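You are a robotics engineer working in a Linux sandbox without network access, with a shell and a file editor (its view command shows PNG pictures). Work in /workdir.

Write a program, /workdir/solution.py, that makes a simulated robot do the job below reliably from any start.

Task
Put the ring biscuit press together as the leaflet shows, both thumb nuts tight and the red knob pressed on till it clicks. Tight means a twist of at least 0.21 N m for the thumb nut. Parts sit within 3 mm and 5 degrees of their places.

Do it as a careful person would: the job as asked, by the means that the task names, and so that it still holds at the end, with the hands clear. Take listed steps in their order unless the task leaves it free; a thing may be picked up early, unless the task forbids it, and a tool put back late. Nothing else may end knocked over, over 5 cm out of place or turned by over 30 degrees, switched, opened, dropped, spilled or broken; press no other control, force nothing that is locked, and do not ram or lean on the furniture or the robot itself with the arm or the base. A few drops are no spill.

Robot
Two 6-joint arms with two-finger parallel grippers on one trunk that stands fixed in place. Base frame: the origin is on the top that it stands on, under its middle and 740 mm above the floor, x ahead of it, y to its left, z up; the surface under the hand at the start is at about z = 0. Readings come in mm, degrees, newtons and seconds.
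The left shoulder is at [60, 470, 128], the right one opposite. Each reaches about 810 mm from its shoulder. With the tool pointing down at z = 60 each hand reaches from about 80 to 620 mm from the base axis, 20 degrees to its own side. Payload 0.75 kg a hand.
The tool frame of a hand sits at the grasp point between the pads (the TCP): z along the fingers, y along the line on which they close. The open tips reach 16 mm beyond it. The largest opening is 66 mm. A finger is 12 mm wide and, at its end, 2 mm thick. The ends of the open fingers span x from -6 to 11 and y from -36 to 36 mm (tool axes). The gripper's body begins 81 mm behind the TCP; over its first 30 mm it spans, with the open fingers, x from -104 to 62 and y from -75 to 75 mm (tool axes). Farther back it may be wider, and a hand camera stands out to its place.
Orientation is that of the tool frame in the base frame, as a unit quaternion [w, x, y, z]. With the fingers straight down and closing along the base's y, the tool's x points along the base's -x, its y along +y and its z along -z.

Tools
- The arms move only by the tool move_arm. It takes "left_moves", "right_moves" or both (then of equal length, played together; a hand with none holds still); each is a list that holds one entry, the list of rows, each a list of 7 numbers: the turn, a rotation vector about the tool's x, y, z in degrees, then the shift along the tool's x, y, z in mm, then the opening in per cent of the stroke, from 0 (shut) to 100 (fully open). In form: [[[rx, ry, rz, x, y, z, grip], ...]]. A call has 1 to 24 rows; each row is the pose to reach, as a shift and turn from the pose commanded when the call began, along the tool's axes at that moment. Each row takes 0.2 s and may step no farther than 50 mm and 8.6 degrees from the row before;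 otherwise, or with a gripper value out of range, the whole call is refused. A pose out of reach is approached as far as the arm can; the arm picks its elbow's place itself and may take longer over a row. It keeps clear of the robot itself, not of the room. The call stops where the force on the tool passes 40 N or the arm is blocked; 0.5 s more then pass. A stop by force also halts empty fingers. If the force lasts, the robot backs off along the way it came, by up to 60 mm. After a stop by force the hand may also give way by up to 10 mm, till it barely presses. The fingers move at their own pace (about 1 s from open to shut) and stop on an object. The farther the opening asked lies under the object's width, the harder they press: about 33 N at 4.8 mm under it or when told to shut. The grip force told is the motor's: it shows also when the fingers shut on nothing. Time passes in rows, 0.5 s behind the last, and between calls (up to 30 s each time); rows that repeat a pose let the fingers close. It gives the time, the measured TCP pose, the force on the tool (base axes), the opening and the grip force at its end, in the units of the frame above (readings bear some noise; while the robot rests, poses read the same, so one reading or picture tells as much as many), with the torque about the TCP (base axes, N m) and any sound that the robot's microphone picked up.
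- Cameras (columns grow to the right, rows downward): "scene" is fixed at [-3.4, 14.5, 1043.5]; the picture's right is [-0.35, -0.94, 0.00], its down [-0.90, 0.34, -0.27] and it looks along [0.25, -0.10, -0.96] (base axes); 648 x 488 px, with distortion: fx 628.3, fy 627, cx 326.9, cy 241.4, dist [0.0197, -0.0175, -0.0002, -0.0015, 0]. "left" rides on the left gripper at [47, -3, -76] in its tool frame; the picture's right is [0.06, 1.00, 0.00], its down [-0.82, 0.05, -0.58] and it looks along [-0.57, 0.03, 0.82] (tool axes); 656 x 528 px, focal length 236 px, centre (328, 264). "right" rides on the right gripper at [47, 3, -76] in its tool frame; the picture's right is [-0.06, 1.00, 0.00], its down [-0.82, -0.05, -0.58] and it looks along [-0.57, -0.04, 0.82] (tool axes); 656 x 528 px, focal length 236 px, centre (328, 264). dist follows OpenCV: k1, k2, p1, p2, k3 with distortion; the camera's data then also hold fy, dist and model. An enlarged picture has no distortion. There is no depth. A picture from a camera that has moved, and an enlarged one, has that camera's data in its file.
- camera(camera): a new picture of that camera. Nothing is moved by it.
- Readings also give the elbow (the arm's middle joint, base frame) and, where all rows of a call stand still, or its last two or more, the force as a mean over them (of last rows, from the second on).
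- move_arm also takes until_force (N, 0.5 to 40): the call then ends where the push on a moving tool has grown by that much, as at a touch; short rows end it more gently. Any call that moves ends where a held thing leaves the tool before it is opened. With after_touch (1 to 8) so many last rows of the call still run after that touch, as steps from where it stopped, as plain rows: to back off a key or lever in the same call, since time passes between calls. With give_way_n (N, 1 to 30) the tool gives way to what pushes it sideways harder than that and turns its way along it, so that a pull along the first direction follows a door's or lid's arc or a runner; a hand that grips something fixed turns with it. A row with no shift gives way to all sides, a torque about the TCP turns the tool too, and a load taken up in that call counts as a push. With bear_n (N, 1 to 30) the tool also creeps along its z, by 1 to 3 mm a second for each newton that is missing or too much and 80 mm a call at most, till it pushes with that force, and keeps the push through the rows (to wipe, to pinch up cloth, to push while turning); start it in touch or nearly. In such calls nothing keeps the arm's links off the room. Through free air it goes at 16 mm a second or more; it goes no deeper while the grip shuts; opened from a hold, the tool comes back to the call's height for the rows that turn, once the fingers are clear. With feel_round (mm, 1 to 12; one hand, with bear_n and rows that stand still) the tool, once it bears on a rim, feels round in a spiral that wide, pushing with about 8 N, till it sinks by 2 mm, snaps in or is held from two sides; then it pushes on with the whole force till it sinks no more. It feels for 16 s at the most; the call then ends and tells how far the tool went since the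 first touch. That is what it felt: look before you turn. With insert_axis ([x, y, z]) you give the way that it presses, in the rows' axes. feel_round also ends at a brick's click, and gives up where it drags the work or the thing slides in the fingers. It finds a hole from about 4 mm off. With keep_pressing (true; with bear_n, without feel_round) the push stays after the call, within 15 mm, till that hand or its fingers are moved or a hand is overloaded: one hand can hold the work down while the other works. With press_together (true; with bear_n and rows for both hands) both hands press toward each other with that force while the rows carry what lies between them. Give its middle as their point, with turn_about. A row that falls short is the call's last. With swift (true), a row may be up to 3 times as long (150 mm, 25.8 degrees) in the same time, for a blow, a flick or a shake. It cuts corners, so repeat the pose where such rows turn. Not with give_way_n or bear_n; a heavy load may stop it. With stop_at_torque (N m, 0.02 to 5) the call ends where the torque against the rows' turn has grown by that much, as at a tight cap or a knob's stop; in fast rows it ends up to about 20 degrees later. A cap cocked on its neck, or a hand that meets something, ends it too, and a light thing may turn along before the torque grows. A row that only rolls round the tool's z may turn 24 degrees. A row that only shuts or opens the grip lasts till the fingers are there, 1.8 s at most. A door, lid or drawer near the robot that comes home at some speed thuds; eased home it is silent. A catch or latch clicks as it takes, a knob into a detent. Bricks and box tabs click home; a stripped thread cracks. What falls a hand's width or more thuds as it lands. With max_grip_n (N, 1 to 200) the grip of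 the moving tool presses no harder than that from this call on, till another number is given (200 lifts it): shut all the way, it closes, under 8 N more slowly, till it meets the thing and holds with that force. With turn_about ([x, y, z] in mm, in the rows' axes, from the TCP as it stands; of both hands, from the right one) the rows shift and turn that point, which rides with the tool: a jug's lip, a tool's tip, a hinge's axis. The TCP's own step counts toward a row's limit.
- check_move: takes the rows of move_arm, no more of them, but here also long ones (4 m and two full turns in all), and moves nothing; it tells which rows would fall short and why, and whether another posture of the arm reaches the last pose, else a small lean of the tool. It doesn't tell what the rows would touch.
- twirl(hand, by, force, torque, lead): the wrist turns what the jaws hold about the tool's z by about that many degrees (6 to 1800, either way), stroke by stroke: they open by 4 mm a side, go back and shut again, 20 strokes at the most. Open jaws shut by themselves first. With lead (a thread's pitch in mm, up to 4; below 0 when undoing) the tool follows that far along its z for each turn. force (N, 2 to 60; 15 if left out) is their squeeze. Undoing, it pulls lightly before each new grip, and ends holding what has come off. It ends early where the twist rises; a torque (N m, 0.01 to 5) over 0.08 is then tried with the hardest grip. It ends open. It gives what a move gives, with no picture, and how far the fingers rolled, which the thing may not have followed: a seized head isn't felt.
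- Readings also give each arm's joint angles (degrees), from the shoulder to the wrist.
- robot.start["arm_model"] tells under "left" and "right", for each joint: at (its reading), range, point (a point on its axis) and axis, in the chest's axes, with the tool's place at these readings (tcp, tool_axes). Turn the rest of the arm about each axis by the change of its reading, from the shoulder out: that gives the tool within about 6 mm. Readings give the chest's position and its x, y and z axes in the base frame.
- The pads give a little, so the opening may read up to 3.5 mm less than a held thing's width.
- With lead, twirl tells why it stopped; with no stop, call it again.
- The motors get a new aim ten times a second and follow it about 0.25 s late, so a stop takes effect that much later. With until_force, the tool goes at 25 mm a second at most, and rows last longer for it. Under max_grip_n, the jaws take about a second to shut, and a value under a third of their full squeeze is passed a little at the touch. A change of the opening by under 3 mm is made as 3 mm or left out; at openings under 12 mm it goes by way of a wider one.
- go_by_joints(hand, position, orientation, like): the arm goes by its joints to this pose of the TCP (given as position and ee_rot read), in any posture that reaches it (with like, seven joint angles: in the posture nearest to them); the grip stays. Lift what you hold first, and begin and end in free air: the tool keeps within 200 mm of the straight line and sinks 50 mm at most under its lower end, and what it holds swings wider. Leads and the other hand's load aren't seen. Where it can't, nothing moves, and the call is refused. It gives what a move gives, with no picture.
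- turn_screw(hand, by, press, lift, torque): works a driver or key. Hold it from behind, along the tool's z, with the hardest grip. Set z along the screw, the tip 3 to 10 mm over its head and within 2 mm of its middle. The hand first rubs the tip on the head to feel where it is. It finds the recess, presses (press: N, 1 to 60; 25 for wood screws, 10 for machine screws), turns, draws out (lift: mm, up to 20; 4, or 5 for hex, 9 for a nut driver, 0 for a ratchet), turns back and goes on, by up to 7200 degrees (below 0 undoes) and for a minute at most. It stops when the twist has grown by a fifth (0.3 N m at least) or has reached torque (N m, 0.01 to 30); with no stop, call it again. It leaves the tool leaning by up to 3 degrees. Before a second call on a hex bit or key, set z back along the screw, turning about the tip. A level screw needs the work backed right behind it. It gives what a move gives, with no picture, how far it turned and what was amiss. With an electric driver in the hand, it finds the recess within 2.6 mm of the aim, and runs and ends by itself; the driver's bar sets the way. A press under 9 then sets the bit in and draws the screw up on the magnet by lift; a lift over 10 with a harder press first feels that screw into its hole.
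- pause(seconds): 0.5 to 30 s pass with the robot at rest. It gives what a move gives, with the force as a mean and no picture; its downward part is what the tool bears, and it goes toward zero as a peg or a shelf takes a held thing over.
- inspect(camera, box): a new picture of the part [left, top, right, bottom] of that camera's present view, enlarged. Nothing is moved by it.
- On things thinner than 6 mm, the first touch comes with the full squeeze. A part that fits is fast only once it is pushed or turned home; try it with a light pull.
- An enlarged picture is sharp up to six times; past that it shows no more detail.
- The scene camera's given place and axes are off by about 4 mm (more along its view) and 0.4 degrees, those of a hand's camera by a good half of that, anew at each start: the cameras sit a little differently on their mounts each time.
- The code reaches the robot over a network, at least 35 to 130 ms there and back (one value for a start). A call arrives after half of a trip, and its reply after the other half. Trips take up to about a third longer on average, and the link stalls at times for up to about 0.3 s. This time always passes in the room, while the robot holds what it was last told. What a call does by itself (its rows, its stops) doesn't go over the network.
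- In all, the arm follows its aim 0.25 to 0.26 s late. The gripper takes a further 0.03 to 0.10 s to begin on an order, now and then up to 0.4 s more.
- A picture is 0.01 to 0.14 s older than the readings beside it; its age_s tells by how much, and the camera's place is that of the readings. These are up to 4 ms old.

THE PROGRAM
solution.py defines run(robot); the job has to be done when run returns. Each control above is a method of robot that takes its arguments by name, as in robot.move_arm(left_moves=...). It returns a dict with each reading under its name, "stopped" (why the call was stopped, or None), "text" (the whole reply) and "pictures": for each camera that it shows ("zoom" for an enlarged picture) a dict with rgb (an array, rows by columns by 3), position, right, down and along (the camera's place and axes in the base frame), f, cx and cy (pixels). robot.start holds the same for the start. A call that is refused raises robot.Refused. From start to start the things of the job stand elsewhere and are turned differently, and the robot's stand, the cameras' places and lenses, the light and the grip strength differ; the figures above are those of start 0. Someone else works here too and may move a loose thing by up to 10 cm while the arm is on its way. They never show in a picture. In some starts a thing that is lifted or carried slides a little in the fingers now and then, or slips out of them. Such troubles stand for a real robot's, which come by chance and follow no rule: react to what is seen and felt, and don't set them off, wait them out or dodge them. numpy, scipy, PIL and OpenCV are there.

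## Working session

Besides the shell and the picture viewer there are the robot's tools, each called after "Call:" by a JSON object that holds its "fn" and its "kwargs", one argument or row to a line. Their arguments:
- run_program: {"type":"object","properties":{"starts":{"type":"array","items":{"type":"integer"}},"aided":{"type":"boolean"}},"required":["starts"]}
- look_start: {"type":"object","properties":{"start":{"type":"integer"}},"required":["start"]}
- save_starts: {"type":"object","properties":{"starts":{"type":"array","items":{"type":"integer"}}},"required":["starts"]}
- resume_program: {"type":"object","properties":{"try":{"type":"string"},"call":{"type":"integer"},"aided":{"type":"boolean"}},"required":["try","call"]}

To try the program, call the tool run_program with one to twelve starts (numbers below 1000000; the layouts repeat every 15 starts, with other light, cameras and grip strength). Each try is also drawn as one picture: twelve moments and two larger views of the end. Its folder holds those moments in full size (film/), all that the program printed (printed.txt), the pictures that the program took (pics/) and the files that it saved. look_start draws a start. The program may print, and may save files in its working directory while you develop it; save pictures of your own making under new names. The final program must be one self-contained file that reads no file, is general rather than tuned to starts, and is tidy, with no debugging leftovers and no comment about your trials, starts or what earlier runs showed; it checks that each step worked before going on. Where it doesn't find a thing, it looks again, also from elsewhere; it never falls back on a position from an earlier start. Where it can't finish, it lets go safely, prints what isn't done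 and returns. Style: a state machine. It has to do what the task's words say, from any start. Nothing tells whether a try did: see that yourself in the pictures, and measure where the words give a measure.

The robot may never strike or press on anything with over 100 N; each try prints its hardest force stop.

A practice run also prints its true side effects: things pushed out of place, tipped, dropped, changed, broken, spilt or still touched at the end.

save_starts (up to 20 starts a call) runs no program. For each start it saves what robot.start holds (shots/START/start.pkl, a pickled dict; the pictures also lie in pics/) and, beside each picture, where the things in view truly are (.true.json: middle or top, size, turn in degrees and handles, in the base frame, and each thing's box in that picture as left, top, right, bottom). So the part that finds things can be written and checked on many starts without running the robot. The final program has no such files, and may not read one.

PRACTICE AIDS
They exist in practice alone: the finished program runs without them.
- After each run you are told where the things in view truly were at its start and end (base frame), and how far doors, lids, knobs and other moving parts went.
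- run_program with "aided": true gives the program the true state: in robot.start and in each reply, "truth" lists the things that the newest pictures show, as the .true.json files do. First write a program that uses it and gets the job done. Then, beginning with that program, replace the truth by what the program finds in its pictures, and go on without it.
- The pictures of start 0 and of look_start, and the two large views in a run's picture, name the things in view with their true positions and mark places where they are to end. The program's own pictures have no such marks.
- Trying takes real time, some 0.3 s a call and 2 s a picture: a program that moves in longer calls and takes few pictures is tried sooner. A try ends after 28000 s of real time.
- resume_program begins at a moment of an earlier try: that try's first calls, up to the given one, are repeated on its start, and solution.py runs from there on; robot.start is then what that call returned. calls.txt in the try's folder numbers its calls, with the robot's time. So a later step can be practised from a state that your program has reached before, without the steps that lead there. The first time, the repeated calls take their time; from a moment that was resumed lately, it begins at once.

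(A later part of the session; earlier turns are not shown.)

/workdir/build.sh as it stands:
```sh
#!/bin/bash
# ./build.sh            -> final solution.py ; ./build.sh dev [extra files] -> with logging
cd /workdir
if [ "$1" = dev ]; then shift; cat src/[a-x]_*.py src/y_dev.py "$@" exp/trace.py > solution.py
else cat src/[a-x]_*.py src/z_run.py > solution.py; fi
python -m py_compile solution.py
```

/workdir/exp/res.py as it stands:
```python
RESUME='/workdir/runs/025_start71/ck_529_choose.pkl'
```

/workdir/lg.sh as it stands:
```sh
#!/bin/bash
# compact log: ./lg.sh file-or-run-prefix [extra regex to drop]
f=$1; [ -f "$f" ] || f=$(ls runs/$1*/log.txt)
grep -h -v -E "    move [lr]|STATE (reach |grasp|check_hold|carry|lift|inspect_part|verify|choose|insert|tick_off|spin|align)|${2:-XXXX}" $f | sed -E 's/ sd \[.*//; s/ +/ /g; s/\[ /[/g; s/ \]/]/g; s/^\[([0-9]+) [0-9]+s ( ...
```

Call:
{"fn": "resume_program", "kwargs": {
  "try": "025_start71",
  "call": 529,
  "aided": true
}}

```text
start 71: the program ran to its end; ended at 1278 s after 132 calls; force stops 0; side effects: none; picture: runs/027_start71/film.png
truly, at the start (base frame, mm): press stand middle [261.0, 42.0, 100.0], turned -85.0 degrees; catch dish middle [197.0, -160.0, 17.0], turned -90.0 degrees; wide yoke middle [159.0, 249.0, 13.0], turned -124.0 degrees; die cup middle [197.0, -240.0, 20.0], turned -90.0 degrees; ring die middle [185.0, -351.0, 20.0], turned -49.0 degrees; dough barrel middle [354.0, -197.0, 52.0], turned 10.0 degrees; plunger middle [315.0, -136.0, 72.0], turned 20.0 degrees; spacer sleeve middle [332.0, 345.0, 51.0], turned -90.0 degrees; spacer sleeve middle [332.0, 285.0, 51.0], turned -90.0 degrees; narrow bridge middle [269.0, 386.0, 13.0], turned -91.0 degrees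; thumb nut middle [376.0, 191.0, 11.0], turned 104.0 degrees; thumb nut middle [377.0, 361.0, 9.0], turned -130.0 degrees; palm knob middle [267.0, -321.0, 24.0], turned 124.0 degrees; draining board middle [257.0, -230.0, 8.0], turned -90.0 degrees; press leaflet middle [527.0, 20.0, 133.0], turned -90.0 degrees; peg board middle [257.0, 270.0, 14.0], turned -90.0 degrees
truly, at the end (base frame, mm): press stand middle [261.0, 42.0, 100.0], turned -85.0 degrees; catch dish middle [261.0, 42.0, 28.0], turned -70.0 degrees; wide yoke middle [261.0, 41.0, 80.0], turned -85.0 degrees; die cup middle [261.0, 42.0, 83.0], turned 169.0 degrees; dough barrel middle [261.0, 42.0, 124.0], turned 26.0 degrees; plunger middle [261.0, 42.0, 169.0], turned 35.0 degrees; spacer sleeve middle [266.0, -20.0, 127.0], turned -56.0 degrees; spacer sleeve middle [256.0, 103.0, 127.0], turned -96.0 degrees; narrow bridge middle [261.0, 42.0, 176.0], turned -85.0 degrees; thumb nut middle [266.0, -20.0, 190.0], turned -105.0 degrees; thumb nut middle [256.0, 104.0, 190.0], turned -160.0 degrees; palm knob middle [261.0, 41.0, 237.0], turned 101.0 degrees; tea towel middle [270.0, -527.0, 22.0], its own corners [[292.0, -442.0, 1.0], [215.0, -550.0, 1.0], [223.0, -612.0, 15.0], [360.0, -471.0, 1.0]], 23% lying open; peg board middle [255.0, 269.0, 14.0], turned -90.0 degrees; draining board middle [257.0, -230.0, 8.0], turned -90.0 degrees
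A nut is tight: the twist was read as 0.41 N m.
The press is put together.
```

```bash
cd /workdir && W=200 ./lg.sh 027_start71 "weigh (le|bo|kn)|fit f|world:|truth|turned" | head -40; echo "RESUME='/workdir/runs/025_start72/ck_511_choose.pkl'" > exp/res.py; ./build.sh dev exp/res.py
```

```text
529 2 plan nut [410 148 9] tilt 5 left seat cost 0.1 pad [-0 0 12] lean 23 pick q [-47 20 108 21 30 -31] put q [-67 18 72 -1 68 4] at [262.61 -16.77 189]
532 12 weigh nut [412 148 10] tilt 179 q 0.49 g 0.7
532 14 find nut nut [414 148 8] tilt 179 q 0.68 g 0.8 left
532 51 plan nut [412 148 10] tilt 179 left ASIDE tilt 90 cost 9.9 pad [0 0 6] lean 135 pick q [-55 21 117 79 30 -114] put q [-7 37 89 -34 87 -40] at [425.66 310.66 13.63]
536 78 weigh nut [413 148 8] tilt 179 q 0.47 g 0.4
536 80 find nut nut [414 148 8] tilt 179 q 0.66 g 0.7 left
536 134 plan nut [413 148 8] tilt 179 left ASIDE tilt 90 cost 9.3 pad [-0 0 6] lean 143 pick q [-52 21 114 57 27 92] put q [-3 34 97 -45 82 138] at [424 311.93 13.63]
540 177 weigh nut [415 148 11] tilt 179 q 0.57 g 1.0
540 179 find nut nut [415 148 9] tilt 178 q 0.70 g 0.8 left
546 197 in hand: pad [0.14 -0.08 6.53] axis [-0.6 -0.01 0.8]
548 215 STATE put_down ('nut', 1)
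553 231 plan nut [421 306 14] tilt 90 left seat cost 0.6 pad [0 0 12] lean 45 pick q [-46 28 106 46 70 48] put q [-61 8 95 -28 38 41] at [262.61 -16.77 189]
557 245 weigh nut [421 309 17] tilt 91 q 0.52 g 2.0
557 246 find nut nut [421 311 14] tilt 91 q 0.75 g 2.1 left
563 260 in hand: pad [-3.02 0.03 12.56] axis [-0.7 -0 -0.71]
567 291 in hand: pad [-2.4 -0.38 12.39] axis [-0.7 -0.01 -0.72]
572 310 gate 11 offset [0 0 0] height 4.8 True
577 320 placed [61.6 0.15 189.85] tilt 0.1
577 320 STATE reach_nut ('nut', 1)
583 340 turning right lean 0 first -172.5 arc 240.0
603 439 STATE tighten ('nut', 1)
615 509 STATE tighten ('nut', 1)
625 557 STATE check_nut ('nut', 1)
627 563 plan knob [264 -319 25] tilt 5 right seat cost 0.3 pad [-0 0 21] lean 23 pick q [24 -14 147 27 36 -84] put q [70 25 53 -2 80 5] at [257.71 45.04 222]
630 573 find knob knob [265 -318 25] tilt 1 q 0.69 g 2.3 right
636 586 in hand: pad [0.11 0.1 21.75] axis [-0.38 0.01 -0.92]
640 607 in hand: pad [0.71 0.03 21.26] axis [-0.38 -0 -0.93]
644 617 gate 10.5 offset [0.31 0.89 0] height 3.4 True
649 631 placed [-0.4 -0.14 222.69] tilt 0.8
649 631 STATE press_knob ('knob', 0)
658 659 SOUND heard snap
659 664 STATE finish ('knob', 0)
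659 664 STATE recover ('knob', 0)
661 669 END cpu 144
```

Call:
{"fn": "resume_program", "kwargs": {
  "try": "025_start72",
  "call": 511,
  "aided": true
}}

```text
start 72: the program ran to its end; ended at 1299 s after 121 calls; force stops 0; side effects: none; picture: runs/028_start72/film.png
truly, at the start (base frame, mm): press stand middle [266.0, 14.0, 100.0], turned -89.0 degrees; catch dish middle [195.0, -160.0, 17.0], turned -90.0 degrees; wide yoke middle [136.0, 285.0, 12.0], turned 111.0 degrees; die cup middle [196.0, -240.0, 20.0], turned -90.0 degrees; ring die middle [196.0, -310.0, 23.0], turned -90.0 degrees; dough barrel middle [298.0, -125.0, 52.0], turned -35.0 degrees; plunger middle [363.0, -270.0, 72.0], turned 149.0 degrees; spacer sleeve middle [332.0, 345.0, 51.0], turned -90.0 degrees; spacer sleeve middle [332.0, 285.0, 51.0], turned -90.0 degrees; narrow bridge middle [267.0, 285.0, 14.0], turned -90.0 degrees; thumb nut middle [225.0, 174.0, 16.0], turned -139.0 degrees; thumb nut middle [374.0, 178.0, 12.0], turned -22.0 degrees; palm knob middle [266.0, -306.0, 24.0], turned -3.0 degrees; press leaflet middle [527.0, 20.0, 133.0], turned -90.0 degrees; draining board middle [255.0, -229.0, 8.0], turned -90.0 degrees; peg board middle [257.0, 270.0, 14.0], turned -90.0 degrees
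truly, at the end (base frame, mm): press stand middle [267.0, 14.0, 100.0], turned -88.0 degrees; catch dish middle [267.0, 15.0, 28.0], turned -88.0 degrees; wide yoke middle [267.0, 15.0, 80.0], turned -88.0 degrees; die cup middle [267.0, 15.0, 83.0], turned 156.0 degrees; dough barrel middle [267.0, 16.0, 124.0], turned -24.0 degrees; plunger middle [267.0, 15.0, 169.0], turned -119.0 degrees; spacer sleeve middle [265.0, 77.0, 127.0], turned -123.0 degrees; spacer sleeve middle [268.0, -48.0, 127.0], turned -118.0 degrees; narrow bridge middle [266.0, 15.0, 176.0], turned 92.0 degrees; thumb nut middle [265.0, 76.0, 190.0], turned 135.0 degrees; thumb nut middle [269.0, -48.0, 190.0], turned 133.0 degrees; palm knob middle [267.0, 15.0, 237.0], turned -17.0 degrees; tea towel middle [270.0, -527.0, 22.0], its own corners [[292.0, -442.0, 1.0], [215.0, -550.0, 1.0], [223.0, -612.0, 15.0], [360.0, -471.0, 1.0]], 23% lying open; peg board middle [257.0, 270.0, 14.0], turned -90.0 degrees; draining board middle [255.0, -229.0, 8.0], turned -90.0 degrees
A nut is tight: the twist was read as 0.40 N m.
The press is put together.
```

```bash
cd /workdir; cat src/a_geom.py src/f_model.py src/g_arm.py src/i_rig.py
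```

```text
"""Put the ring biscuit press together.

Every thing is known by its shape and colour and is found by fitting its edges in the pictures. The stand is the
common reference: each picture of it from a hand tells where that hand truly is. The state machine, Job, is at the end.
Lengths are in mm and angles in degrees.
"""
from collections import Counter
from contextlib import suppress
from functools import cached_property, lru_cache, partial
from itertools import islice, product

import cv2
import numpy as np
from scipy.spatial import ConvexHull
from scipy.spatial.transform import Rotation

X, Y, Z = np.eye(3)
TURNS = np.arange(0, 360, 15.0)
SKEW = np.array([np.cross(np.eye(3), axis).ravel() for axis in (X, Y, Z)])


# ---------------------------------------------------------------- geometry

def unit(v):
    v = np.asarray(v, float)
    return v / np.maximum(norm(v), 1e-12)[..., None]


def norm(v):
    return np.sqrt(np.einsum('...i,...i', v, v))


def rot(vector):
    """Rotation matrix of a rotation vector in degrees; a stack of vectors gives a stack of matrices."""
    vector = np.radians(np.asarray(vector, float))
    if vector.ndim == 1:
        return cv2.Rodrigues(vector)[0]
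    turn = norm(vector)[:, None, None] + 1e-12
    skew = (vector @ SKEW).reshape(-1, 3, 3) / turn
    return np.eye(3) + np.sin(turn) * skew + (1 - np.cos(turn)) * skew @ skew


def about(axis, degrees):
    return rot(np.multiply.outer(degrees, axis))


def rotvec(R):
    return np.degrees(Rotation.from_matrix(R).as_rotvec())


def angle(a, b):
    return np.degrees(np.arccos(np.clip(np.sum(unit(a) * unit(b), -1), -1, 1)))


def swing(a, b):
    """The smallest rotation that takes direction a to direction b."""
    axis = np.cross(unit(a), unit(b))
    if norm(axis) < 1e-9:
        axis = np.cross(a, X if abs(unit(a)[0]) < 0.9 else Y)
    return about(unit(axis), angle(a, b))


def heading(v):
    return np.degrees(np.arctan2(v[..., 1], v[..., 0]))


def level(azimuth):
    turn = np.radians(azimuth)
    return np.stack([np.cos(turn), np.sin(turn), 0 * turn], -1)


def flat(v):
    return v * np.array([1, 1, 0])


def ramp(values, low, high):
    return np.clip((values - low) / (high - low), 0, 1)


def box(xs, ys, zs):
    return np.array(list(product(xs, ys, zs)), float)


def apply(R, v):
    return (R @ v[..., None])[..., 0]


class Pose:
    """A rigid transform, or a stack of them; p is in mm."""

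    def __init__(self, R=np.eye(3), p=(0, 0, 0)):
        self.R, self.p = np.asarray(R, float), np.asarray(p, float)
        if self.R.shape[:-2] != self.p.shape[:-1]:
            count = np.broadcast_shapes(self.R.shape[:-2], self.p.shape[:-1])
            self.R, self.p = np.broadcast_to(self.R, count + (3, 3)), np.broadcast_to(self.p, count + (3,))

    @staticmethod
    def join(poses):
        return Pose(np.concatenate([pose.R.reshape(-1, 3, 3) for pose in poses]),
                    np.concatenate([pose.p.reshape(-1, 3) for pose in poses]))

    def __getitem__(self, index):
        return Pose(self.R[index], self.p[index])

    def __len__(self):
        return len(self.p)

    def __matmul__(self, other):
        return Pose(self.R @ other.R, apply(self.R, other.p) + self.p)

    def __call__(self, points):
        origin = self.p if self.p.ndim == 1 or np.ndim(points) == 1 else self.p[:, None]
        return np.asarray(points, float) @ np.swapaxes(self.R, -1, -2) + origin

    def local(self, points):
        return (np.asarray(points, float) - self.p) @ self.R

    def inv(self):
        back = np.swapaxes(self.R, -1, -2)
        return Pose(back, -apply(back, self.p))

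    def shifted(self, shift):
        return Pose(self.R, self.p + shift)

    def turned(self, R, pivot):
        return Pose(R @ self.R, apply(R, self.p - pivot) + pivot)

    def toward(self, other, share):
        return Pose(about(rotvec(other.R @ self.R.T), share) @ self.R,
                    self.p + np.multiply.outer(share, other.p - self.p))

    def gap(self, other):
        """Distance (mm) and turn (degrees) to another pose."""
        return norm(other.p - self.p), norm(rotvec(other.R @ np.swapaxes(self.R, -1, -2)))

    @property
    def axis(self):
        return self.R[..., 2]


class ArmModel:
    """Where the hand truly is for a reading. A Kalman filter learns, from pictures of the stand, the joints' offsets
    and sag, the arm's mounting, and a last twist that holds only near the posture where it was seen."""
    SPREAD = np.ravel([(0.4, 0.4, 0.4, 3, 3, 3), (0, 0.5, 0.5, 1, 1, 0), (9, 9, 2, 0.3, 0.3, 0.3),
                       (0.8, 0.8, 0.8, 0.2, 0.2, 0.2)])

    def __init__(self, shoulder):
        self.shoulder, self.seen_at = shoulder, None
        self.state = np.zeros(24)
        self.doubt = np.diag(self.SPREAD ** 2)

    def loads(self, q):
        """Gravity's torque at each joint, in units of its own."""
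        tool, points, axes = chain(self.shoulder, q)
        masses = [(1, 0.8, (points[..., 1, :] + points[..., 2, :]) / 2),
                  (2, 0.8, (points[..., 2, :] + points[..., 3, :]) / 2), (5, 1.0, tool.p - 100 * tool.axis)]
        torques = sum(mass * np.sum(axes * np.cross(at[..., None, :] - points, -Z), -1) * (np.arange(6) <= last)
                      for last, mass, at in masses)
        return torques / [1, 800, 400, 100, 100, 100]

    def nearness(self, q):
        return 0.0 * q[..., 0] if self.seen_at is None else np.exp(-(norm(q - self.seen_at) / 50) ** 2)

    def true(self, q):
        offsets, sag, base, local = self.state.reshape(4, 6)
        tool = chain(self.shoulder, q + offsets + sag * self.loads(q))[0]
        tool = tool.turned(rot(base[3:]), self.shoulder).shifted(base[:3])
        twist = np.multiply.outer(self.nearness(q), local)
        return Pose(rot(twist[..., 3:]) @ tool.R, tool.p + twist[..., :3])

    def joints(self, pose, rounds=3):
        """The readings at which the hand truly is at a pose, or as near to it as the arm stretches."""
        q = joints_for(self.shoulder, pose)
        for _ in range(rounds):
            q = joints_for(self.shoulder, pose @ self.true(q).inv() @ chain(self.shoulder, q)[0])
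        return q

    def move_to(self, q):
        keep = np.concatenate([np.ones(18), np.full(6, min(self.nearness(q), 0.95))])
        self.state[18:] *= self.nearness(q)
        self.doubt = self.doubt * np.outer(keep, keep) + np.diag(self.SPREAD ** 2 * (1 - keep ** 2))
        self.seen_at = q

    def slopes(self, q, pivot):
        """How a point that rides with the hand shifts and turns with each of the model's numbers."""
        def turns(axes, origins):
            return np.hstack([np.radians(np.cross(axes, pivot - origins)), axes])

        tool, points, axes = chain(self.shoulder, q)
        joints, shifts = turns(axes, points), np.eye(3, 6)
        return np.vstack([joints, joints * self.loads(q)[:, None], shifts, turns(np.eye(3), self.shoulder),
                          shifts, turns(np.eye(3), tool.p)]).T

    def expected(self, q, point):
        """The covariance with which a thing at a point may appear shifted and turned from the hand."""
        self.move_to(q)
        slopes = self.slopes(q, point)
        return 2 * slopes @ self.doubt @ slopes.T + within(1.5, 0.4)

    def learn(self, q, fit):
        """Take in the fit of the stand, seen from the hand at the readings q. A fit that is far from what was expected
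        means that the stand has been nudged; the arm's mounting then follows it."""
        wanted = fit.motion.inv() @ self.true(q)
        slopes = self.slopes(q, fit.pivot)
        error = change_of(fit.motion.inv(), fit.pivot)
        if error @ np.linalg.solve(slopes @ self.doubt @ slopes.T + fit.doubt, error) > 30:
            self.doubt[12:18, 12:18] += within(norm(error[:3]) * (X + Y + 0.2 * Z) + 3 * abs(error[5]), error[5] * Z)
        gain = self.doubt @ slopes.T @ np.linalg.inv(slopes @ self.doubt @ slopes.T + fit.doubt)
        before = self.state.copy()
        for _ in range(3):
            error = change_of(wanted @ self.true(q).inv(), fit.pivot)
            self.state = before + gain @ (error + slopes @ (self.state - before))
        self.doubt = self.doubt - gain @ slopes @ self.doubt


# ---------------------------------------------------------------- driving an arm

class Trouble(Exception):
    """A step did not go as planned."""


def quaternion_matrix(q):
    return Rotation.from_quat([q[1], q[2], q[3], q[0]]).as_matrix()


def camera_pose(picture):
    u, _, v = np.linalg.svd(np.array([picture['right'], picture['down'], picture['along']]).T)
    return Pose(u @ v, picture['position'])


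class Arm:
    """One arm, moved by where the hand truly is. Each joint rests off its command by a sag and, against the way
    that it came, by its friction; both are learnt from the readings and added to the commands."""
    PLAY = np.array([0.12, 0.72, 0.5, 0.15, 0.3, 0.1])

    def __init__(self, rig, side, start):
        self.rig, self.side, self.shoulder = rig, side, SHOULDERS[side]
        self.model = ArmModel(self.shoulder)
        self.note(start)
        self.sent, self.opening, self.held = self.read, OPEN, None
        self.mount = self.told_mount = self.read.inv() @ camera_pose(start['pictures'][side])
        self.pictures = 1
        self.lag = np.stack([np.zeros(6), self.PLAY], 1)
        self.lag_doubt = np.array([np.diag([0.4 ** 2, (0.3 * play) ** 2]) for play in self.PLAY])

    def note(self, reply):
        side, self.reply = self.side, reply
        self.read = Pose(quaternion_matrix(reply[side + '_ee_rot']), reply[side + '_position'])
        self.q, self.width = joints_for(self.shoulder, self.read), reply[side + '_grip_width']
        self.force, self.torque = np.array(reply[side + '_force']), np.array(reply[side + '_ft_torque'])

    def note_camera(self, camera):
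        """The arm creeps at rest, so its newest reading is the place of its camera."""
        self.pictures += 1
        self.told_mount = self.told_mount.toward(self.read.inv() @ camera, 1 / self.pictures)
        self.q = joints_for(self.shoulder, camera @ self.told_mount.inv())

    @property
    def pose(self):
        return self.model.true(self.q)

    @property
    def load(self):
        return self.held.moved(self.pose)

    @property
    def holding(self):
        return self.held is not None and self.spans(self.held.kind)

    def spans(self, kind):
        """Whether the fingers are as far apart as a part is wide."""
        return -4.5 < self.width - KINDS[kind].width < 2.5

    def send(self, commands, opening=None, **options):
        """Play commanded poses; tells why they stopped, if they did."""
        self.opening = self.opening if opening is None else opening
        before = Pose.join([self.sent, commands])[:-1]
        shifts, turns = before.gap(commands)
        counts = np.maximum(shifts / 49, turns / 8.4) // (3 if options.get('swift') else 1) + 1
        commands = Pose.join([before[i].toward(commands[i], np.arange(1, count + 1) / count)
                              for i, count in enumerate(counts)])
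        for first in range(0, len(commands), 24):
            part = commands[first:first + 24]
            steps, grips = self.sent.inv() @ part, np.full(len(part), min(self.opening / OPEN, 1) * 100)
            rows = np.column_stack([rotvec(steps.R), steps.p, grips]).tolist()
            reply = self.rig.call('move_arm', **{self.side + '_moves': [rows]}, **options)
            self.sent = part[-1]
            if reply['stopped']:
                self.sent = self.read
                return reply['stopped']
            if 'out of reach' in reply['text']:
                return self.give_up_aim()
        return None

    def give_up_aim(self):
        """Make the pose that the arm has got to the commanded one."""
        side, reply, self.sent = self.side, self.reply, self.read
        with suppress(Trouble):
            self.rig.call('go_by_joints', hand=side, position=reply[side + '_position'],
                          orientation=reply[side + '_ee_rot'], like=reply[side + '_joint angles'])
        return 'it fell short of its aim'

    def commands(self, q):
        """The commands that take the joints through the readings q, and the ways that they go at the end."""
        padded = np.vstack([self.q, self.q, q, q[-1]])
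        ways = np.clip((padded[3:] - padded[:-3]) / 0.1, -1, 1)
        return chain(self.shoulder, q + self.lag[:, 0] + self.lag[:, 1] * ways)[0], ways[-1]

    def follow(self, rows, free=True, hold=1, opening=None, **options):
        """Go through true poses, one to a row. Only a move in free air teaches the joints' lag."""
        q, before = self.model.joints(rows), self.q
        commands, ways = self.commands(q)
        stopped = self.send(Pose.join([commands] + [commands[-1]] * hold), opening, **options)
        if free and not stopped:
            if norm(self.pose.p - rows.p[-1]) > 30:
                return self.give_up_aim()
            self.learn_lag(ways, norm(self.q - before))
        return stopped

    def learn_lag(self, ways, travel):
        behind = joints_for(self.shoulder, self.sent) - self.q
        self.lag_doubt[:, 0, 0] += 0.1 ** 2 + min(0.01 * travel, 0.3) ** 2
        for j in np.flatnonzero(np.abs(ways) > 0.9):
            slope = np.array([1, ways[j]])
            gain = self.lag_doubt[j] @ slope / (slope @ self.lag_doubt[j] @ slope + 0.1 ** 2)
            self.lag[j] += gain * np.clip(behind[j] - slope @ self.lag[j], -1, 1)
            self.lag_doubt[j] -= np.outer(gain, slope @ self.lag_doubt[j])

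    def travel(self, path, pace=32.0, **options):
        """Follow a finely stepped path at up to pace mm to the row, easing in and out."""
        shifts, turns = path[:-1].gap(path[1:])
        joints = np.abs(np.diff(joints_for(self.shoulder, path), axis=0)).max(1)
        effort = np.cumsum([0, *np.maximum.reduce([shifts / pace, turns / 6, joints / 8])])
        count = int(effort[-1]) + 1
        speeds = np.ones(count) if count < 4 else np.array([0.5, *np.ones(count - 1), 0.6, 0.25])
        places = np.interp(np.cumsum(speeds) / speeds.sum() * effort[-1], effort, np.arange(len(path)))
        rows = [path[i].toward(path[i + 1], place - i) for place in places for i in [min(int(place), len(path) - 2)]]
        return self.follow(Pose.join(rows), **options)

    def drive(self, path):
        """Travel through free air, where nothing is to stop the arm or to leave its hand."""
        stopped = self.travel(path)
        if stopped or (self.held and not self.holding):
            raise Trouble('the %s arm: %s' % (self.side, stopped or 'what it held is gone'))

    def line(self, pose, pace=12.0, **options):
        return self.travel(straight(self.pose, pose), pace, **options)

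    def settle(self, pose, within=1.0, tries=3):
        for _ in range(tries):
            if norm(self.pose(PAD) - pose(PAD)) < within:
                break
            self.line(pose)

    def grip(self, opening, **options):
        """Open or shut the fingers with the joints at ease."""
        return self.send(self.commands(self.q[None])[0], opening, **options)


def straight(start, end):
    shift, turn = start.gap(end)
    return start.toward(end, np.linspace(0, 1, int(max(shift / 8, turn / 2)) + 2))


# ---------------------------------------------------------------- the robot and its cameras

class Balls:
    """Hides what lies behind a set of balls."""

    def __init__(self, centres, radii):
        self.centres, self.radii = centres, radii

    def blocks(self, points, eye):
        rays, offsets = points - eye, self.centres - eye
        along = unit(rays) @ offsets.T
        aside = np.sum(offsets ** 2, 1) - along ** 2
        return np.any((aside < self.radii ** 2) & (along > 0) & (along < norm(rays)[:, None]), 1)


def plain_view(picture, camera):
    return View(picture['rgb'], camera, picture['f'], (picture['cx'] - 0.5, picture['cy'] - 0.5))


def pieced(tiles):
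    """One view from several enlarged parts of a camera's picture."""
    if len(tiles) == 1:
        return tiles[0]
    f, sizes = tiles[0].f, [np.array(tile.valid.shape[::-1]) for tile in tiles]
    centre = np.max([tile.centre * f / tile.f for tile in tiles], 0)
    ends = [(size - tile.centre) * f / tile.f + centre for tile, size in zip(tiles, sizes)]
    size = tuple(np.max(ends, 0).astype(int))
    rgb, valid = np.zeros(size[::-1] + (3,), np.uint8), np.zeros(size[::-1], np.uint8)
    for tile in tiles:
        warp = np.column_stack([np.eye(2) * f / tile.f, centre - tile.centre * f / tile.f])
        cv2.warpAffine(tile.rgb, warp, size, rgb, cv2.INTER_CUBIC, cv2.BORDER_TRANSPARENT)
        cv2.warpAffine(tile.valid, warp, size, valid, cv2.INTER_NEAREST, cv2.BORDER_TRANSPARENT)
    return View(rgb, tiles[0].camera, f, centre, valid=valid)


class Rig:
    """Both arms and the three cameras."""

    def __init__(self, robot):
        self.robot, self.firsts = robot, robot.start['pictures']
        self.arms = [Arm(self, side, robot.start) for side in SHOULDERS]
        self.scene_camera, self.sounds = camera_pose(self.firsts['scene']), ''
        for arm in self.arms:
            self.find_mount(arm)

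    def other(self, arm):
        return self.arms[arm is self.arms[0]]

    def call(self, name, **arguments):
        try:
            reply = getattr(self.robot, name)(**arguments)
        except self.robot.Refused as refusal:
            raise Trouble('%s was refused: %s' % (name, refusal))
        if name != 'inspect':
            self.sounds += str(reply.get('heard') or '')
            for arm in self.arms:
                arm.note(reply)
        return reply

    def find_mount(self, arm):
        """Correct the place of a hand's camera by where it sees the fingers."""
        view = plain_view(self.firsts[arm.side], arm.told_mount)
        fingers = [Body('finger', Pose(), finger(side, arm.width)) for side in (1, -1)]
        fits = [locate([view], fingers, (), within(shift, 0.3), PAD) for shift in (3, 5, 7)]
        fit = max(fits, key=lambda fit: fit.worth)
        if fit.score > 0.4:
            arm.mount = fit.motion.inv() @ arm.told_mount

    def camera(self, arm):
        return arm.pose @ arm.mount if arm else self.scene_camera

    def screens(self, viewer):
        """The parts of the arms that may hide something from a camera."""
        found = [body for body in FIXTURES if body.distance(self.camera(viewer).p) > 60]
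        for arm in self.arms:
            own = arm is viewer
            found += [Body('finger', arm.pose, finger(side, arm.width, 1.0 if own else 2.5)) for side in (1, -1)]
            centres, radii, _ = arm_balls(arm.shoulder, Pose.join([arm.pose]), arm.width)
            first = -12 if own else len(finger_balls(0))
            found.append(Balls(np.vstack([centres[0, first:], arm.shoulder]), np.append(radii[first:] + 8, 95)))
        return found

    def snap(self, arm, points=None, margin=0.0, grain=np.inf):
        """A picture from a hand's camera, or from the scene's for no arm, enlarged so that it just shows points.
        It is pieced together from several if one would have more than grain mm to the pixel."""
        name = arm.side if arm else 'scene'
        whole = plain_view(self.firsts[name], self.camera(arm))
        size = np.array(whole.valid.shape[::-1], float)
        low, high, share = np.zeros(2), size, 1.0
        if points is not None:
            around = (np.reshape(points, (-1, 1, 3)) + margin * np.vstack([np.eye(3), -np.eye(3)])).reshape(-1, 3)
            pixels = np.clip(whole.project(around), 0, size)
            low, high = pixels.min(0), pixels.max(0)
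            share = min(((high - low) / size).max(), grain / whole.scale(around.mean(0)))
        span = size * np.clip(share, 1 / 6, 1)
        counts = np.maximum(np.ceil((high - low) / span - 0.1), 1)
        extent = np.minimum(span * (0.98 * counts + 0.02), size)
        first = np.clip((low + high - extent) / 2, 0, size - extent)
        steps = [np.linspace(*ends) for ends in zip(first, first + extent - span, counts.astype(int))]
        tiles = [self.call('inspect', camera=name, box=[float(x) for x in (u, v, u + span[0], v + span[1])])
                 ['pictures']['zoom'] for u in steps[0] for v in steps[1]]
        if arm:
            arm.note_camera(camera_pose(tiles[0]))
        view = pieced([plain_view(tile, self.camera(arm)) for tile in tiles])
        view.screens = self.screens(arm)
        return view

    def overview(self):
        """The table from the scene's camera."""
        return self.snap(None, box((20, 620), (-540, 520), (0, 60)), grain=0.75)


def corners(body):
    return body.pose(box(*zip(body.shape.low, body.shape.high)))
```

```bash
cd /workdir && ./build.sh && wc -l solution.py && grep -n -E "DEV|open\(|pickle|import " solution.py && tail -4 solution.py && awk 'length>120' solution.py | wc -l
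```

```text
2437 solution.py
7:from collections import Counter
8:from contextlib import suppress
9:from functools import cached_property, lru_cache, partial
10:from itertools import islice, product
12:import cv2
13:import numpy as np
14:from scipy.spatial import ConvexHull
15:from scipy.spatial.transform import Rotation
492:    def open(self):


def run(robot):
    Job(robot).run()
0
```

Call:
{"fn": "run_program", "kwargs": {
  "starts": [76,77,78,79,80,81,82,83,84,85,86,87]
}}

```text
start 76: the program ran to its end; ended at 1322 s after 480 calls; force stops 0; side effects: none; picture: runs/029_start76/film.png
truly, at the start (base frame, mm): press stand middle [257.0, -44.0, 100.0], turned -89.0 degrees; catch dish middle [161.0, -202.0, 17.0], turned 74.0 degrees; wide yoke middle [135.0, 232.0, 11.0], turned 104.0 degrees; die cup middle [187.0, -290.0, 20.0], turned -87.0 degrees; ring die middle [191.0, -360.0, 23.0], turned -87.0 degrees; dough barrel middle [345.0, -284.0, 52.0], turned -178.0 degrees; plunger middle [420.0, -185.0, 49.0], turned 88.0 degrees; spacer sleeve middle [332.0, 295.0, 51.0], turned -90.0 degrees; spacer sleeve middle [332.0, 235.0, 51.0], turned -90.0 degrees; narrow bridge middle [249.0, 224.0, 14.0], turned -88.0 degrees; thumb nut middle [381.0, 197.0, 8.0], turned -101.0 degrees; thumb nut middle [373.0, 96.0, 8.0], turned 105.0 degrees; palm knob middle [270.0, -358.0, 24.0], turned -132.0 degrees; tea towel middle [270.0, -577.0, 22.0], its own corners [[292.0, -492.0, 1.0], [215.0, -600.0, 1.0], [223.0, -662.0, 15.0], [360.0, -521.0, 1.0]], 23% lying open; draining board middle [247.0, -276.0, 8.0], turned -87.0 degrees; peg board middle [257.0, 220.0, 14.0], turned -90.0 degrees
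truly, at the end (base frame, mm): press stand middle [257.0, -44.0, 100.0], turned -89.0 degrees; catch dish middle [258.0, -44.0, 28.0], turned 93.0 degrees; wide yoke middle [258.0, -44.0, 80.0], turned -89.0 degrees; die cup middle [258.0, -44.0, 83.0], turned -51.0 degrees; dough barrel middle [257.0, -44.0, 124.0], turned -143.0 degrees; plunger middle [258.0, -44.0, 169.0], turned 66.0 degrees; spacer sleeve middle [256.0, 17.0, 127.0], turned -122.0 degrees; spacer sleeve middle [259.0, -107.0, 127.0], turned -149.0 degrees; narrow bridge middle [257.0, -44.0, 176.0], turned -89.0 degrees; thumb nut middle [256.0, 18.0, 190.0], turned 157.0 degrees; thumb nut middle [259.0, -106.0, 190.0], turned 79.0 degrees; palm knob middle [258.0, -44.0, 237.0], turned -134.0 degrees; tea towel middle [270.0, -577.0, 22.0], its own corners [[292.0, -492.0, 1.0], [215.0, -600.0, 1.0], [223.0, -662.0, 15.0], [360.0, -521.0, 1.0]], 23% lying open; draining board middle [247.0, -276.0, 8.0], turned -87.0 degrees; peg board middle [256.0, 220.0, 14.0], turned -90.0 degrees
Trouble at the yoke: the left arm: stopped in row 19 (left hand): the held thing left the tool; the commanded pose is now the measured one
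A nut is tight: the twist was read as 0.37 N m.
A nut is tight: the twist was read as 0.40 N m.
The press is put together.

start 77: the program ran to its end; ended at 1413 s after 507 calls; force stops 0; side effects: none; picture: runs/029_start77/film.png
truly, at the start (base frame, mm): press stand middle [310.0, -1.0, 100.0], turned -42.0 degrees; catch dish middle [64.0, -160.0, 9.0], turned 71.0 degrees; wide yoke middle [180.0, 209.0, 13.0], turned 92.0 degrees; die cup middle [197.0, -240.0, 20.0], turned -90.0 degrees; ring die middle [197.0, -310.0, 23.0], turned -90.0 degrees; dough barrel middle [353.0, -146.0, 52.0], turned 155.0 degrees; plunger middle [293.0, -246.0, 72.0], turned -61.0 degrees; spacer sleeve middle [332.0, 345.0, 51.0], turned -90.0 degrees; spacer sleeve middle [332.0, 285.0, 51.0], turned -90.0 degrees; narrow bridge middle [267.0, 285.0, 14.0], turned -90.0 degrees; thumb nut middle [275.0, 167.0, 16.0], turned 23.0 degrees; thumb nut middle [362.0, 170.0, 16.0], turned -30.0 degrees; palm knob middle [432.0, -234.0, 16.0], turned 93.0 degrees; press leaflet middle [527.0, 20.0, 133.0], turned -90.0 degrees; draining board middle [257.0, -230.0, 8.0], turned -90.0 degrees; peg board middle [257.0, 270.0, 14.0], turned -90.0 degrees
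truly, at the end (base frame, mm): press stand middle [310.0, -1.0, 100.0], turned -42.0 degrees; catch dish middle [310.0, -1.0, 28.0], turned 97.0 degrees; wide yoke middle [310.0, -1.0, 80.0], turned -42.0 degrees; die cup middle [309.0, -1.0, 83.0], turned -47.0 degrees; dough barrel middle [309.0, 0.0, 124.0], turned -135.0 degrees; plunger middle [310.0, 0.0, 169.0], turned -71.0 degrees; spacer sleeve middle [264.0, 40.0, 127.0], turned -101.0 degrees; spacer sleeve middle [356.0, -43.0, 127.0], turned 103.0 degrees; narrow bridge middle [310.0, -1.0, 176.0], turned -42.0 degrees; thumb nut middle [264.0, 40.0, 190.0], turned 21.0 degrees; thumb nut middle [356.0, -43.0, 190.0], turned -39.0 degrees; palm knob middle [310.0, 0.0, 237.0], turned 76.0 degrees; tea towel middle [270.0, -527.0, 22.0], its own corners [[292.0, -442.0, 1.0], [215.0, -550.0, 1.0], [223.0, -612.0, 15.0], [360.0, -471.0, 1.0]], 23% lying open; peg board middle [257.0, 270.0, 14.0], turned -90.0 degrees; draining board middle [257.0, -230.0, 8.0], turned -90.0 degrees
A nut is tight: the twist was read as 0.39 N m.
A nut is tight: the twist was read as 0.44 N m.
The press is put together.

start 78: the program ran to its end; ended at 1300 s after 492 calls; force stops 0; side effects: none; picture: runs/029_start78/film.png
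truly, at the start (base frame, mm): press stand middle [312.0, 37.0, 100.0], turned 177.0 degrees; catch dish middle [197.0, -160.0, 17.0], turned -90.0 degrees; wide yoke middle [136.0, 306.0, 13.0], turned 28.0 degrees; die cup middle [197.0, -240.0, 20.0], turned -90.0 degrees; ring die middle [197.0, -310.0, 23.0], turned -90.0 degrees; dough barrel middle [420.0, -242.0, 20.0], turned 92.0 degrees; plunger middle [307.0, -174.0, 72.0], turned 71.0 degrees; spacer sleeve middle [324.0, 331.0, 51.0], turned -97.0 degrees; spacer sleeve middle [317.0, 271.0, 51.0], turned -97.0 degrees; narrow bridge middle [252.0, 279.0, 14.0], turned -97.0 degrees; thumb nut middle [386.0, 201.0, 8.0], turned -22.0 degrees; thumb nut middle [361.0, 265.0, 9.0], turned -31.0 degrees; palm knob middle [391.0, -172.0, 19.0], turned -177.0 degrees; press leaflet middle [532.0, 29.0, 133.0], turned -90.0 degrees; draining board middle [257.0, -230.0, 8.0], turned -90.0 degrees; peg board middle [240.0, 266.0, 14.0], turned -97.0 degrees
truly, at the end (base frame, mm): press stand middle [312.0, 37.0, 100.0], turned 177.0 degrees; catch dish middle [313.0, 37.0, 28.0], turned -110.0 degrees; wide yoke middle [313.0, 38.0, 80.0], turned -3.0 degrees; die cup middle [313.0, 37.0, 83.0], turned -122.0 degrees; dough barrel middle [313.0, 37.0, 124.0], turned 40.0 degrees; plunger middle [313.0, 36.0, 169.0], turned 75.0 degrees; spacer sleeve middle [374.0, 34.0, 127.0], turned -140.0 degrees; spacer sleeve middle [250.0, 41.0, 127.0], turned -91.0 degrees; narrow bridge middle [312.0, 37.0, 176.0], turned -3.0 degrees; thumb nut middle [250.0, 41.0, 190.0], turned 128.0 degrees; thumb nut middle [374.0, 34.0, 190.0], turned 0.0 degrees; palm knob middle [313.0, 36.0, 237.0], turned -48.0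 degrees; tea towel middle [270.0, -527.0, 22.0], its own corners [[292.0, -442.0, 1.0], [215.0, -550.0, 1.0], [223.0, -612.0, 15.0], [360.0, -471.0, 1.0]], 23% lying open; peg board middle [243.0, 267.0, 14.0], turned -97.0 degrees; draining board middle [257.0, -230.0, 8.0], turned -90.0 degrees
A nut is tight: the twist was read as 0.40 N m.
A nut is tight: the twist was read as 0.42 N m.
The press is put together.

start 79: the simulator could not run this start; take another

start 80: the simulator could not run this start; take another

start 81: the simulator could not run this start; take another

start 82: the simulator could not run this start; take another

start 83: the program did not end by itself; ended at 16 s after 21 calls; force stops 0; side effects: none; picture: runs/029_start83/film.png
truly, at the start (base frame, mm): press stand middle [394.0, 24.0, 100.0], turned -85.0 degrees; catch dish middle [297.0, -160.0, 17.0], turned -90.0 degrees; wide yoke middle [242.0, 372.0, 12.0], turned 144.0 degrees; die cup middle [297.0, -240.0, 20.0], turned -90.0 degrees; ring die middle [297.0, -310.0, 23.0], turned -90.0 degrees; dough barrel middle [404.0, -147.0, 52.0], turned 3.0 degrees; plunger middle [560.0, -286.0, 12.0], turned -89.0 degrees; spacer sleeve middle [430.0, 352.0, 51.0], turned -91.0 degrees; spacer sleeve middle [429.0, 292.0, 51.0], turned -91.0 degrees; narrow bridge middle [237.0, 264.0, 13.0], turned 8.0 degrees; thumb nut middle [249.0, 184.0, 16.0], turned 60.0 degrees; thumb nut middle [474.0, 196.0, 11.0], turned -49.0 degrees; palm knob middle [436.0, -218.0, 24.0], turned -30.0 degrees; draining board middle [357.0, -230.0, 8.0], turned -90.0 degrees; press leaflet middle [628.0, 59.0, 133.0], turned -90.0 degrees; peg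 board middle [354.0, 278.0, 14.0], turned -91.0 degrees
truly, at the end (base frame, mm): press stand middle [394.0, 24.0, 100.0], turned -85.0 degrees; catch dish middle [297.0, -160.0, 17.0], turned -90.0 degrees; wide yoke middle [242.0, 372.0, 12.0], turned 144.0 degrees; die cup middle [297.0, -240.0, 20.0], turned -90.0 degrees; ring die middle [297.0, -310.0, 23.0], turned -90.0 degrees; dough barrel middle [404.0, -147.0, 52.0], turned 3.0 degrees; plunger middle [560.0, -286.0, 12.0], turned -89.0 degrees; spacer sleeve middle [430.0, 352.0, 51.0], turned -91.0 degrees; spacer sleeve middle [429.0, 292.0, 51.0], turned -91.0 degrees; narrow bridge middle [237.0, 264.0, 13.0], turned 8.0 degrees; thumb nut middle [249.0, 184.0, 16.0], turned 60.0 degrees; thumb nut middle [474.0, 196.0, 11.0], turned -49.0 degrees; palm knob middle [436.0, -218.0, 24.0], turned -30.0 degrees; tea towel middle [370.0, -527.0, 22.0], its own corners [[392.0, -442.0, 1.0], [315.0, -550.0, 1.0], [323.0, -612.0, 15.0], [460.0, -471.0, 1.0]], 23% lying open; peg board middle [354.0, 278.0, 14.0], turned -91.0 degrees; draining board middle [357.0, -230.0, 8.0], turned -90.0 degrees

start 84: the simulator could not run this start; take another

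start 85: the simulator could not run this start; take another

start 86: the simulator could not run this start; take another

start 87: the program ran to its end; ended at 1304 s after 480 calls; force stops 0; side effects: none; picture: runs/029_start87/film.png
truly, at the start (base frame, mm): press stand middle [266.0, 14.0, 100.0], turned -89.0 degrees; catch dish middle [195.0, -160.0, 17.0], turned -90.0 degrees; wide yoke middle [136.0, 285.0, 12.0], turned 111.0 degrees; die cup middle [196.0, -240.0, 20.0], turned -90.0 degrees; ring die middle [196.0, -310.0, 23.0], turned -90.0 degrees; dough barrel middle [298.0, -125.0, 52.0], turned -35.0 degrees; plunger middle [363.0, -270.0, 72.0], turned 149.0 degrees; spacer sleeve middle [332.0, 345.0, 51.0], turned -90.0 degrees; spacer sleeve middle [332.0, 285.0, 51.0], turned -90.0 degrees; narrow bridge middle [267.0, 285.0, 14.0], turned -90.0 degrees; thumb nut middle [225.0, 174.0, 16.0], turned -139.0 degrees; thumb nut middle [374.0, 178.0, 12.0], turned -22.0 degrees; palm knob middle [266.0, -306.0, 24.0], turned -3.0 degrees; press leaflet middle [527.0, 20.0, 133.0], turned -90.0 degrees; draining board middle [255.0, -229.0, 8.0], turned -90.0 degrees; peg board middle [257.0, 270.0, 14.0], turned -90.0 degrees
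truly, at the end (base frame, mm): press stand middle [266.0, 14.0, 100.0], turned -89.0 degrees; catch dish middle [265.0, 13.0, 28.0], turned -75.0 degrees; wide yoke middle [266.0, 13.0, 80.0], turned -89.0 degrees; die cup middle [267.0, 14.0, 83.0], turned 154.0 degrees; dough barrel middle [267.0, 14.0, 124.0], turned -28.0 degrees; plunger middle [267.0, 13.0, 169.0], turned 176.0 degrees; spacer sleeve middle [264.0, 76.0, 127.0], turned -115.0 degrees; spacer sleeve middle [267.0, -49.0, 127.0], turned -121.0 degrees; narrow bridge middle [266.0, 13.0, 176.0], turned -89.0 degrees; thumb nut middle [267.0, -48.0, 190.0], turned 46.0 degrees; thumb nut middle [265.0, 76.0, 190.0], turned -128.0 degrees; palm knob middle [267.0, 13.0, 237.0], turned -10.0 degrees; tea towel middle [270.0, -527.0, 22.0], its own corners [[292.0, -442.0, 1.0], [215.0, -550.0, 1.0], [223.0, -612.0, 15.0], [360.0, -471.0, 1.0]], 23% lying open; peg board middle [256.0, 270.0, 14.0], turned -90.0 degrees; draining board middle [255.0, -229.0, 8.0], turned -90.0 degrees
A nut is tight: the twist was read as 0.35 N m.
A nut is tight: the twist was read as 0.48 N m.
The press is put together.
```

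```bash
cd /workdir; ls runs | grep 029; ls -la runs/029_start83 runs/029_start83/pics | head -50; cat runs/029_start83/printed.txt; tail -5 runs/029_start83/calls.txt; free -m; df -h /workdir /tmp; du -sh runs; dmesg 2>/dev/null | tail -5; cat /sys/fs/cgroup/memory.events /sys/fs/cgroup/memory.max /sys/fs/cgroup/memory.peak 2>/dev/null; ps aux --sort=-rss | head -5
```

```text
029_start76
029_start77
029_start78
029_start79
029_start80
029_start81
029_start82
029_start83
029_start84
029_start85
029_start86
029_start87
runs/029_start83:
total 1200
drwxr-xr-x  4 agent agent    4096 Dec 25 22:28 .
drwxr-xr-x 91 agent agent    4096 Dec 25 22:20 ..
-rw-r--r--  1 agent agent     370 Jan  1  1970 calls.txt
drwxr-xr-x  2 agent agent    4096 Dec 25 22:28 film
-rw-r--r--  1 agent agent 1078772 Jan  1  1970 film.png
drwxr-xr-x  2 agent agent    4096 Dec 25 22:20 pics
-rw-r--r--  1 agent agent       0 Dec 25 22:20 printed.txt
-rw-r--r--  1 agent agent  124185 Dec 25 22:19 solution.py

runs/029_start83/pics:
total 7812
drwxr-xr-x 2 agent agent   4096 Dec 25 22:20 .
drwxr-xr-x 4 agent agent   4096 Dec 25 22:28 ..
-rw-r--r-- 1 agent agent    194 Jan  1  1970 000_left.json
-rw-r--r-- 1 agent agent 422726 Jan  1  1970 000_left.png
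-rw-r--r-- 1 agent agent    197 Jan  1  1970 000_right.json
-rw-r--r-- 1 agent agent 378130 Jan  1  1970 000_right.png
-rw-r--r-- 1 agent agent    275 Jan  1  1970 000_scene.json
-rw-r--r-- 1 agent agent 461077 Jan  1  1970 000_scene.png
-rw-r--r-- 1 agent agent    195 Jan  1  1970 007_zoom.json
-rw-r--r-- 1 agent agent 424527 Jan  1  1970 007_zoom.png
-rw-r--r-- 1 agent agent    196 Jan  1  1970 008_zoom.json
-rw-r--r-- 1 agent agent 414787 Jan  1  1970 008_zoom.png
-rw-r--r-- 1 agent agent    197 Jan  1  1970 009_zoom.json
-rw-r--r-- 1 agent agent 412284 Jan  1  1970 009_zoom.png
-rw-r--r-- 1 agent agent    196 Jan  1  1970 010_zoom.json
-rw-r--r-- 1 agent agent 470495 Jan  1  1970 010_zoom.png
-rw-r--r-- 1 agent agent    196 Jan  1  1970 011_zoom.json
-rw-r--r-- 1 agent agent 409125 Jan  1  1970 011_zoom.png
-rw-r--r-- 1 agent agent    197 Jan  1  1970 012_zoom.json
-rw-r--r-- 1 agent agent 399792 Jan  1  1970 012_zoom.png
-rw-r--r-- 1 agent agent    197 Jan  1  1970 013_zoom.json
-rw-r--r-- 1 agent agent 422943 Jan  1  1970 013_zoom.png
-rw-r--r-- 1 agent agent    197 Jan  1  1970 014_zoom.json
-rw-r--r-- 1 agent agent 390537 Jan  1  1970 014_zoom.png
-rw-r--r-- 1 agent agent    198 Jan  1  1970 015_zoom.json
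-rw-r--r-- 1 agent agent 398793 Jan  1  1970 015_zoom.png
-rw-r--r-- 1 agent agent    197 Jan  1  1970 016_zoom.json
-rw-r--r-- 1 agent agent 362934 Jan  1  1970 016_zoom.png
-rw-r--r-- 1 agent agent    196 Jan  1  1970 017_zoom.json
-rw-r--r-- 1 agent agent 360495 Jan  1  1970 017_zoom.png
-rw-r--r-- 1 agent agent    196 Jan  1  1970 018_zoom.json
-rw-r--r-- 1 agent agent 367440 Jan  1  1970 018_zoom.png
-rw-r--r-- 1 agent agent    194 Jan  1  1970 019_zoom.json
-rw-r--r-- 1 agent agent 383785 Jan  1  1970 019_zoom.png
-rw-r--r-- 1 agent agent    195 Jan  1  1970 020_zoom.json
-rw-r--r-- 1 agent agent 358602 Jan  1  1970 020_zoom.png
-rw-r--r-- 1 agent agent    194 Jan  1  1970 021_zoom.json
17 15.1 s inspect
18 15.3 s inspect
19 15.4 s inspect
20 15.5 s inspect
21 15.6 s inspect
               total        used        free      shared  buff/cache   available
Mem:            3984         369        2930          13         923        3614
Swap:              0           0           0
Filesystem      Size  Used Avail Use% Mounted on
/dev/vda        252G   16G   66G  19% /
/dev/vda        252G   16G   66G  19% /
14G	runs
USER       PID %CPU %MEM    VSZ   RSS TTY      STAT START   TIME COMMAND
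root         1  1.3  0.3  69480 15128 ?        S<Ll 08:18  11:43 /process_api --firecracker-init --addr 0.0.0.0:2024 --max-ws-buffer-size 32768 --block-local-connections --log-vsock-port 5002 --control-vsock-port 5001 --listen-vsock-port 2024 --tcp-readiness-only --auth-required
agent     7123  0.0  0.1   7112  4196 ?        R    23:15   0:00 ps aux --sort=-rss
agent     7107  0.0  0.0   6208  3480 ?        S    23:15   0:00 bash /dev/fd/3
```

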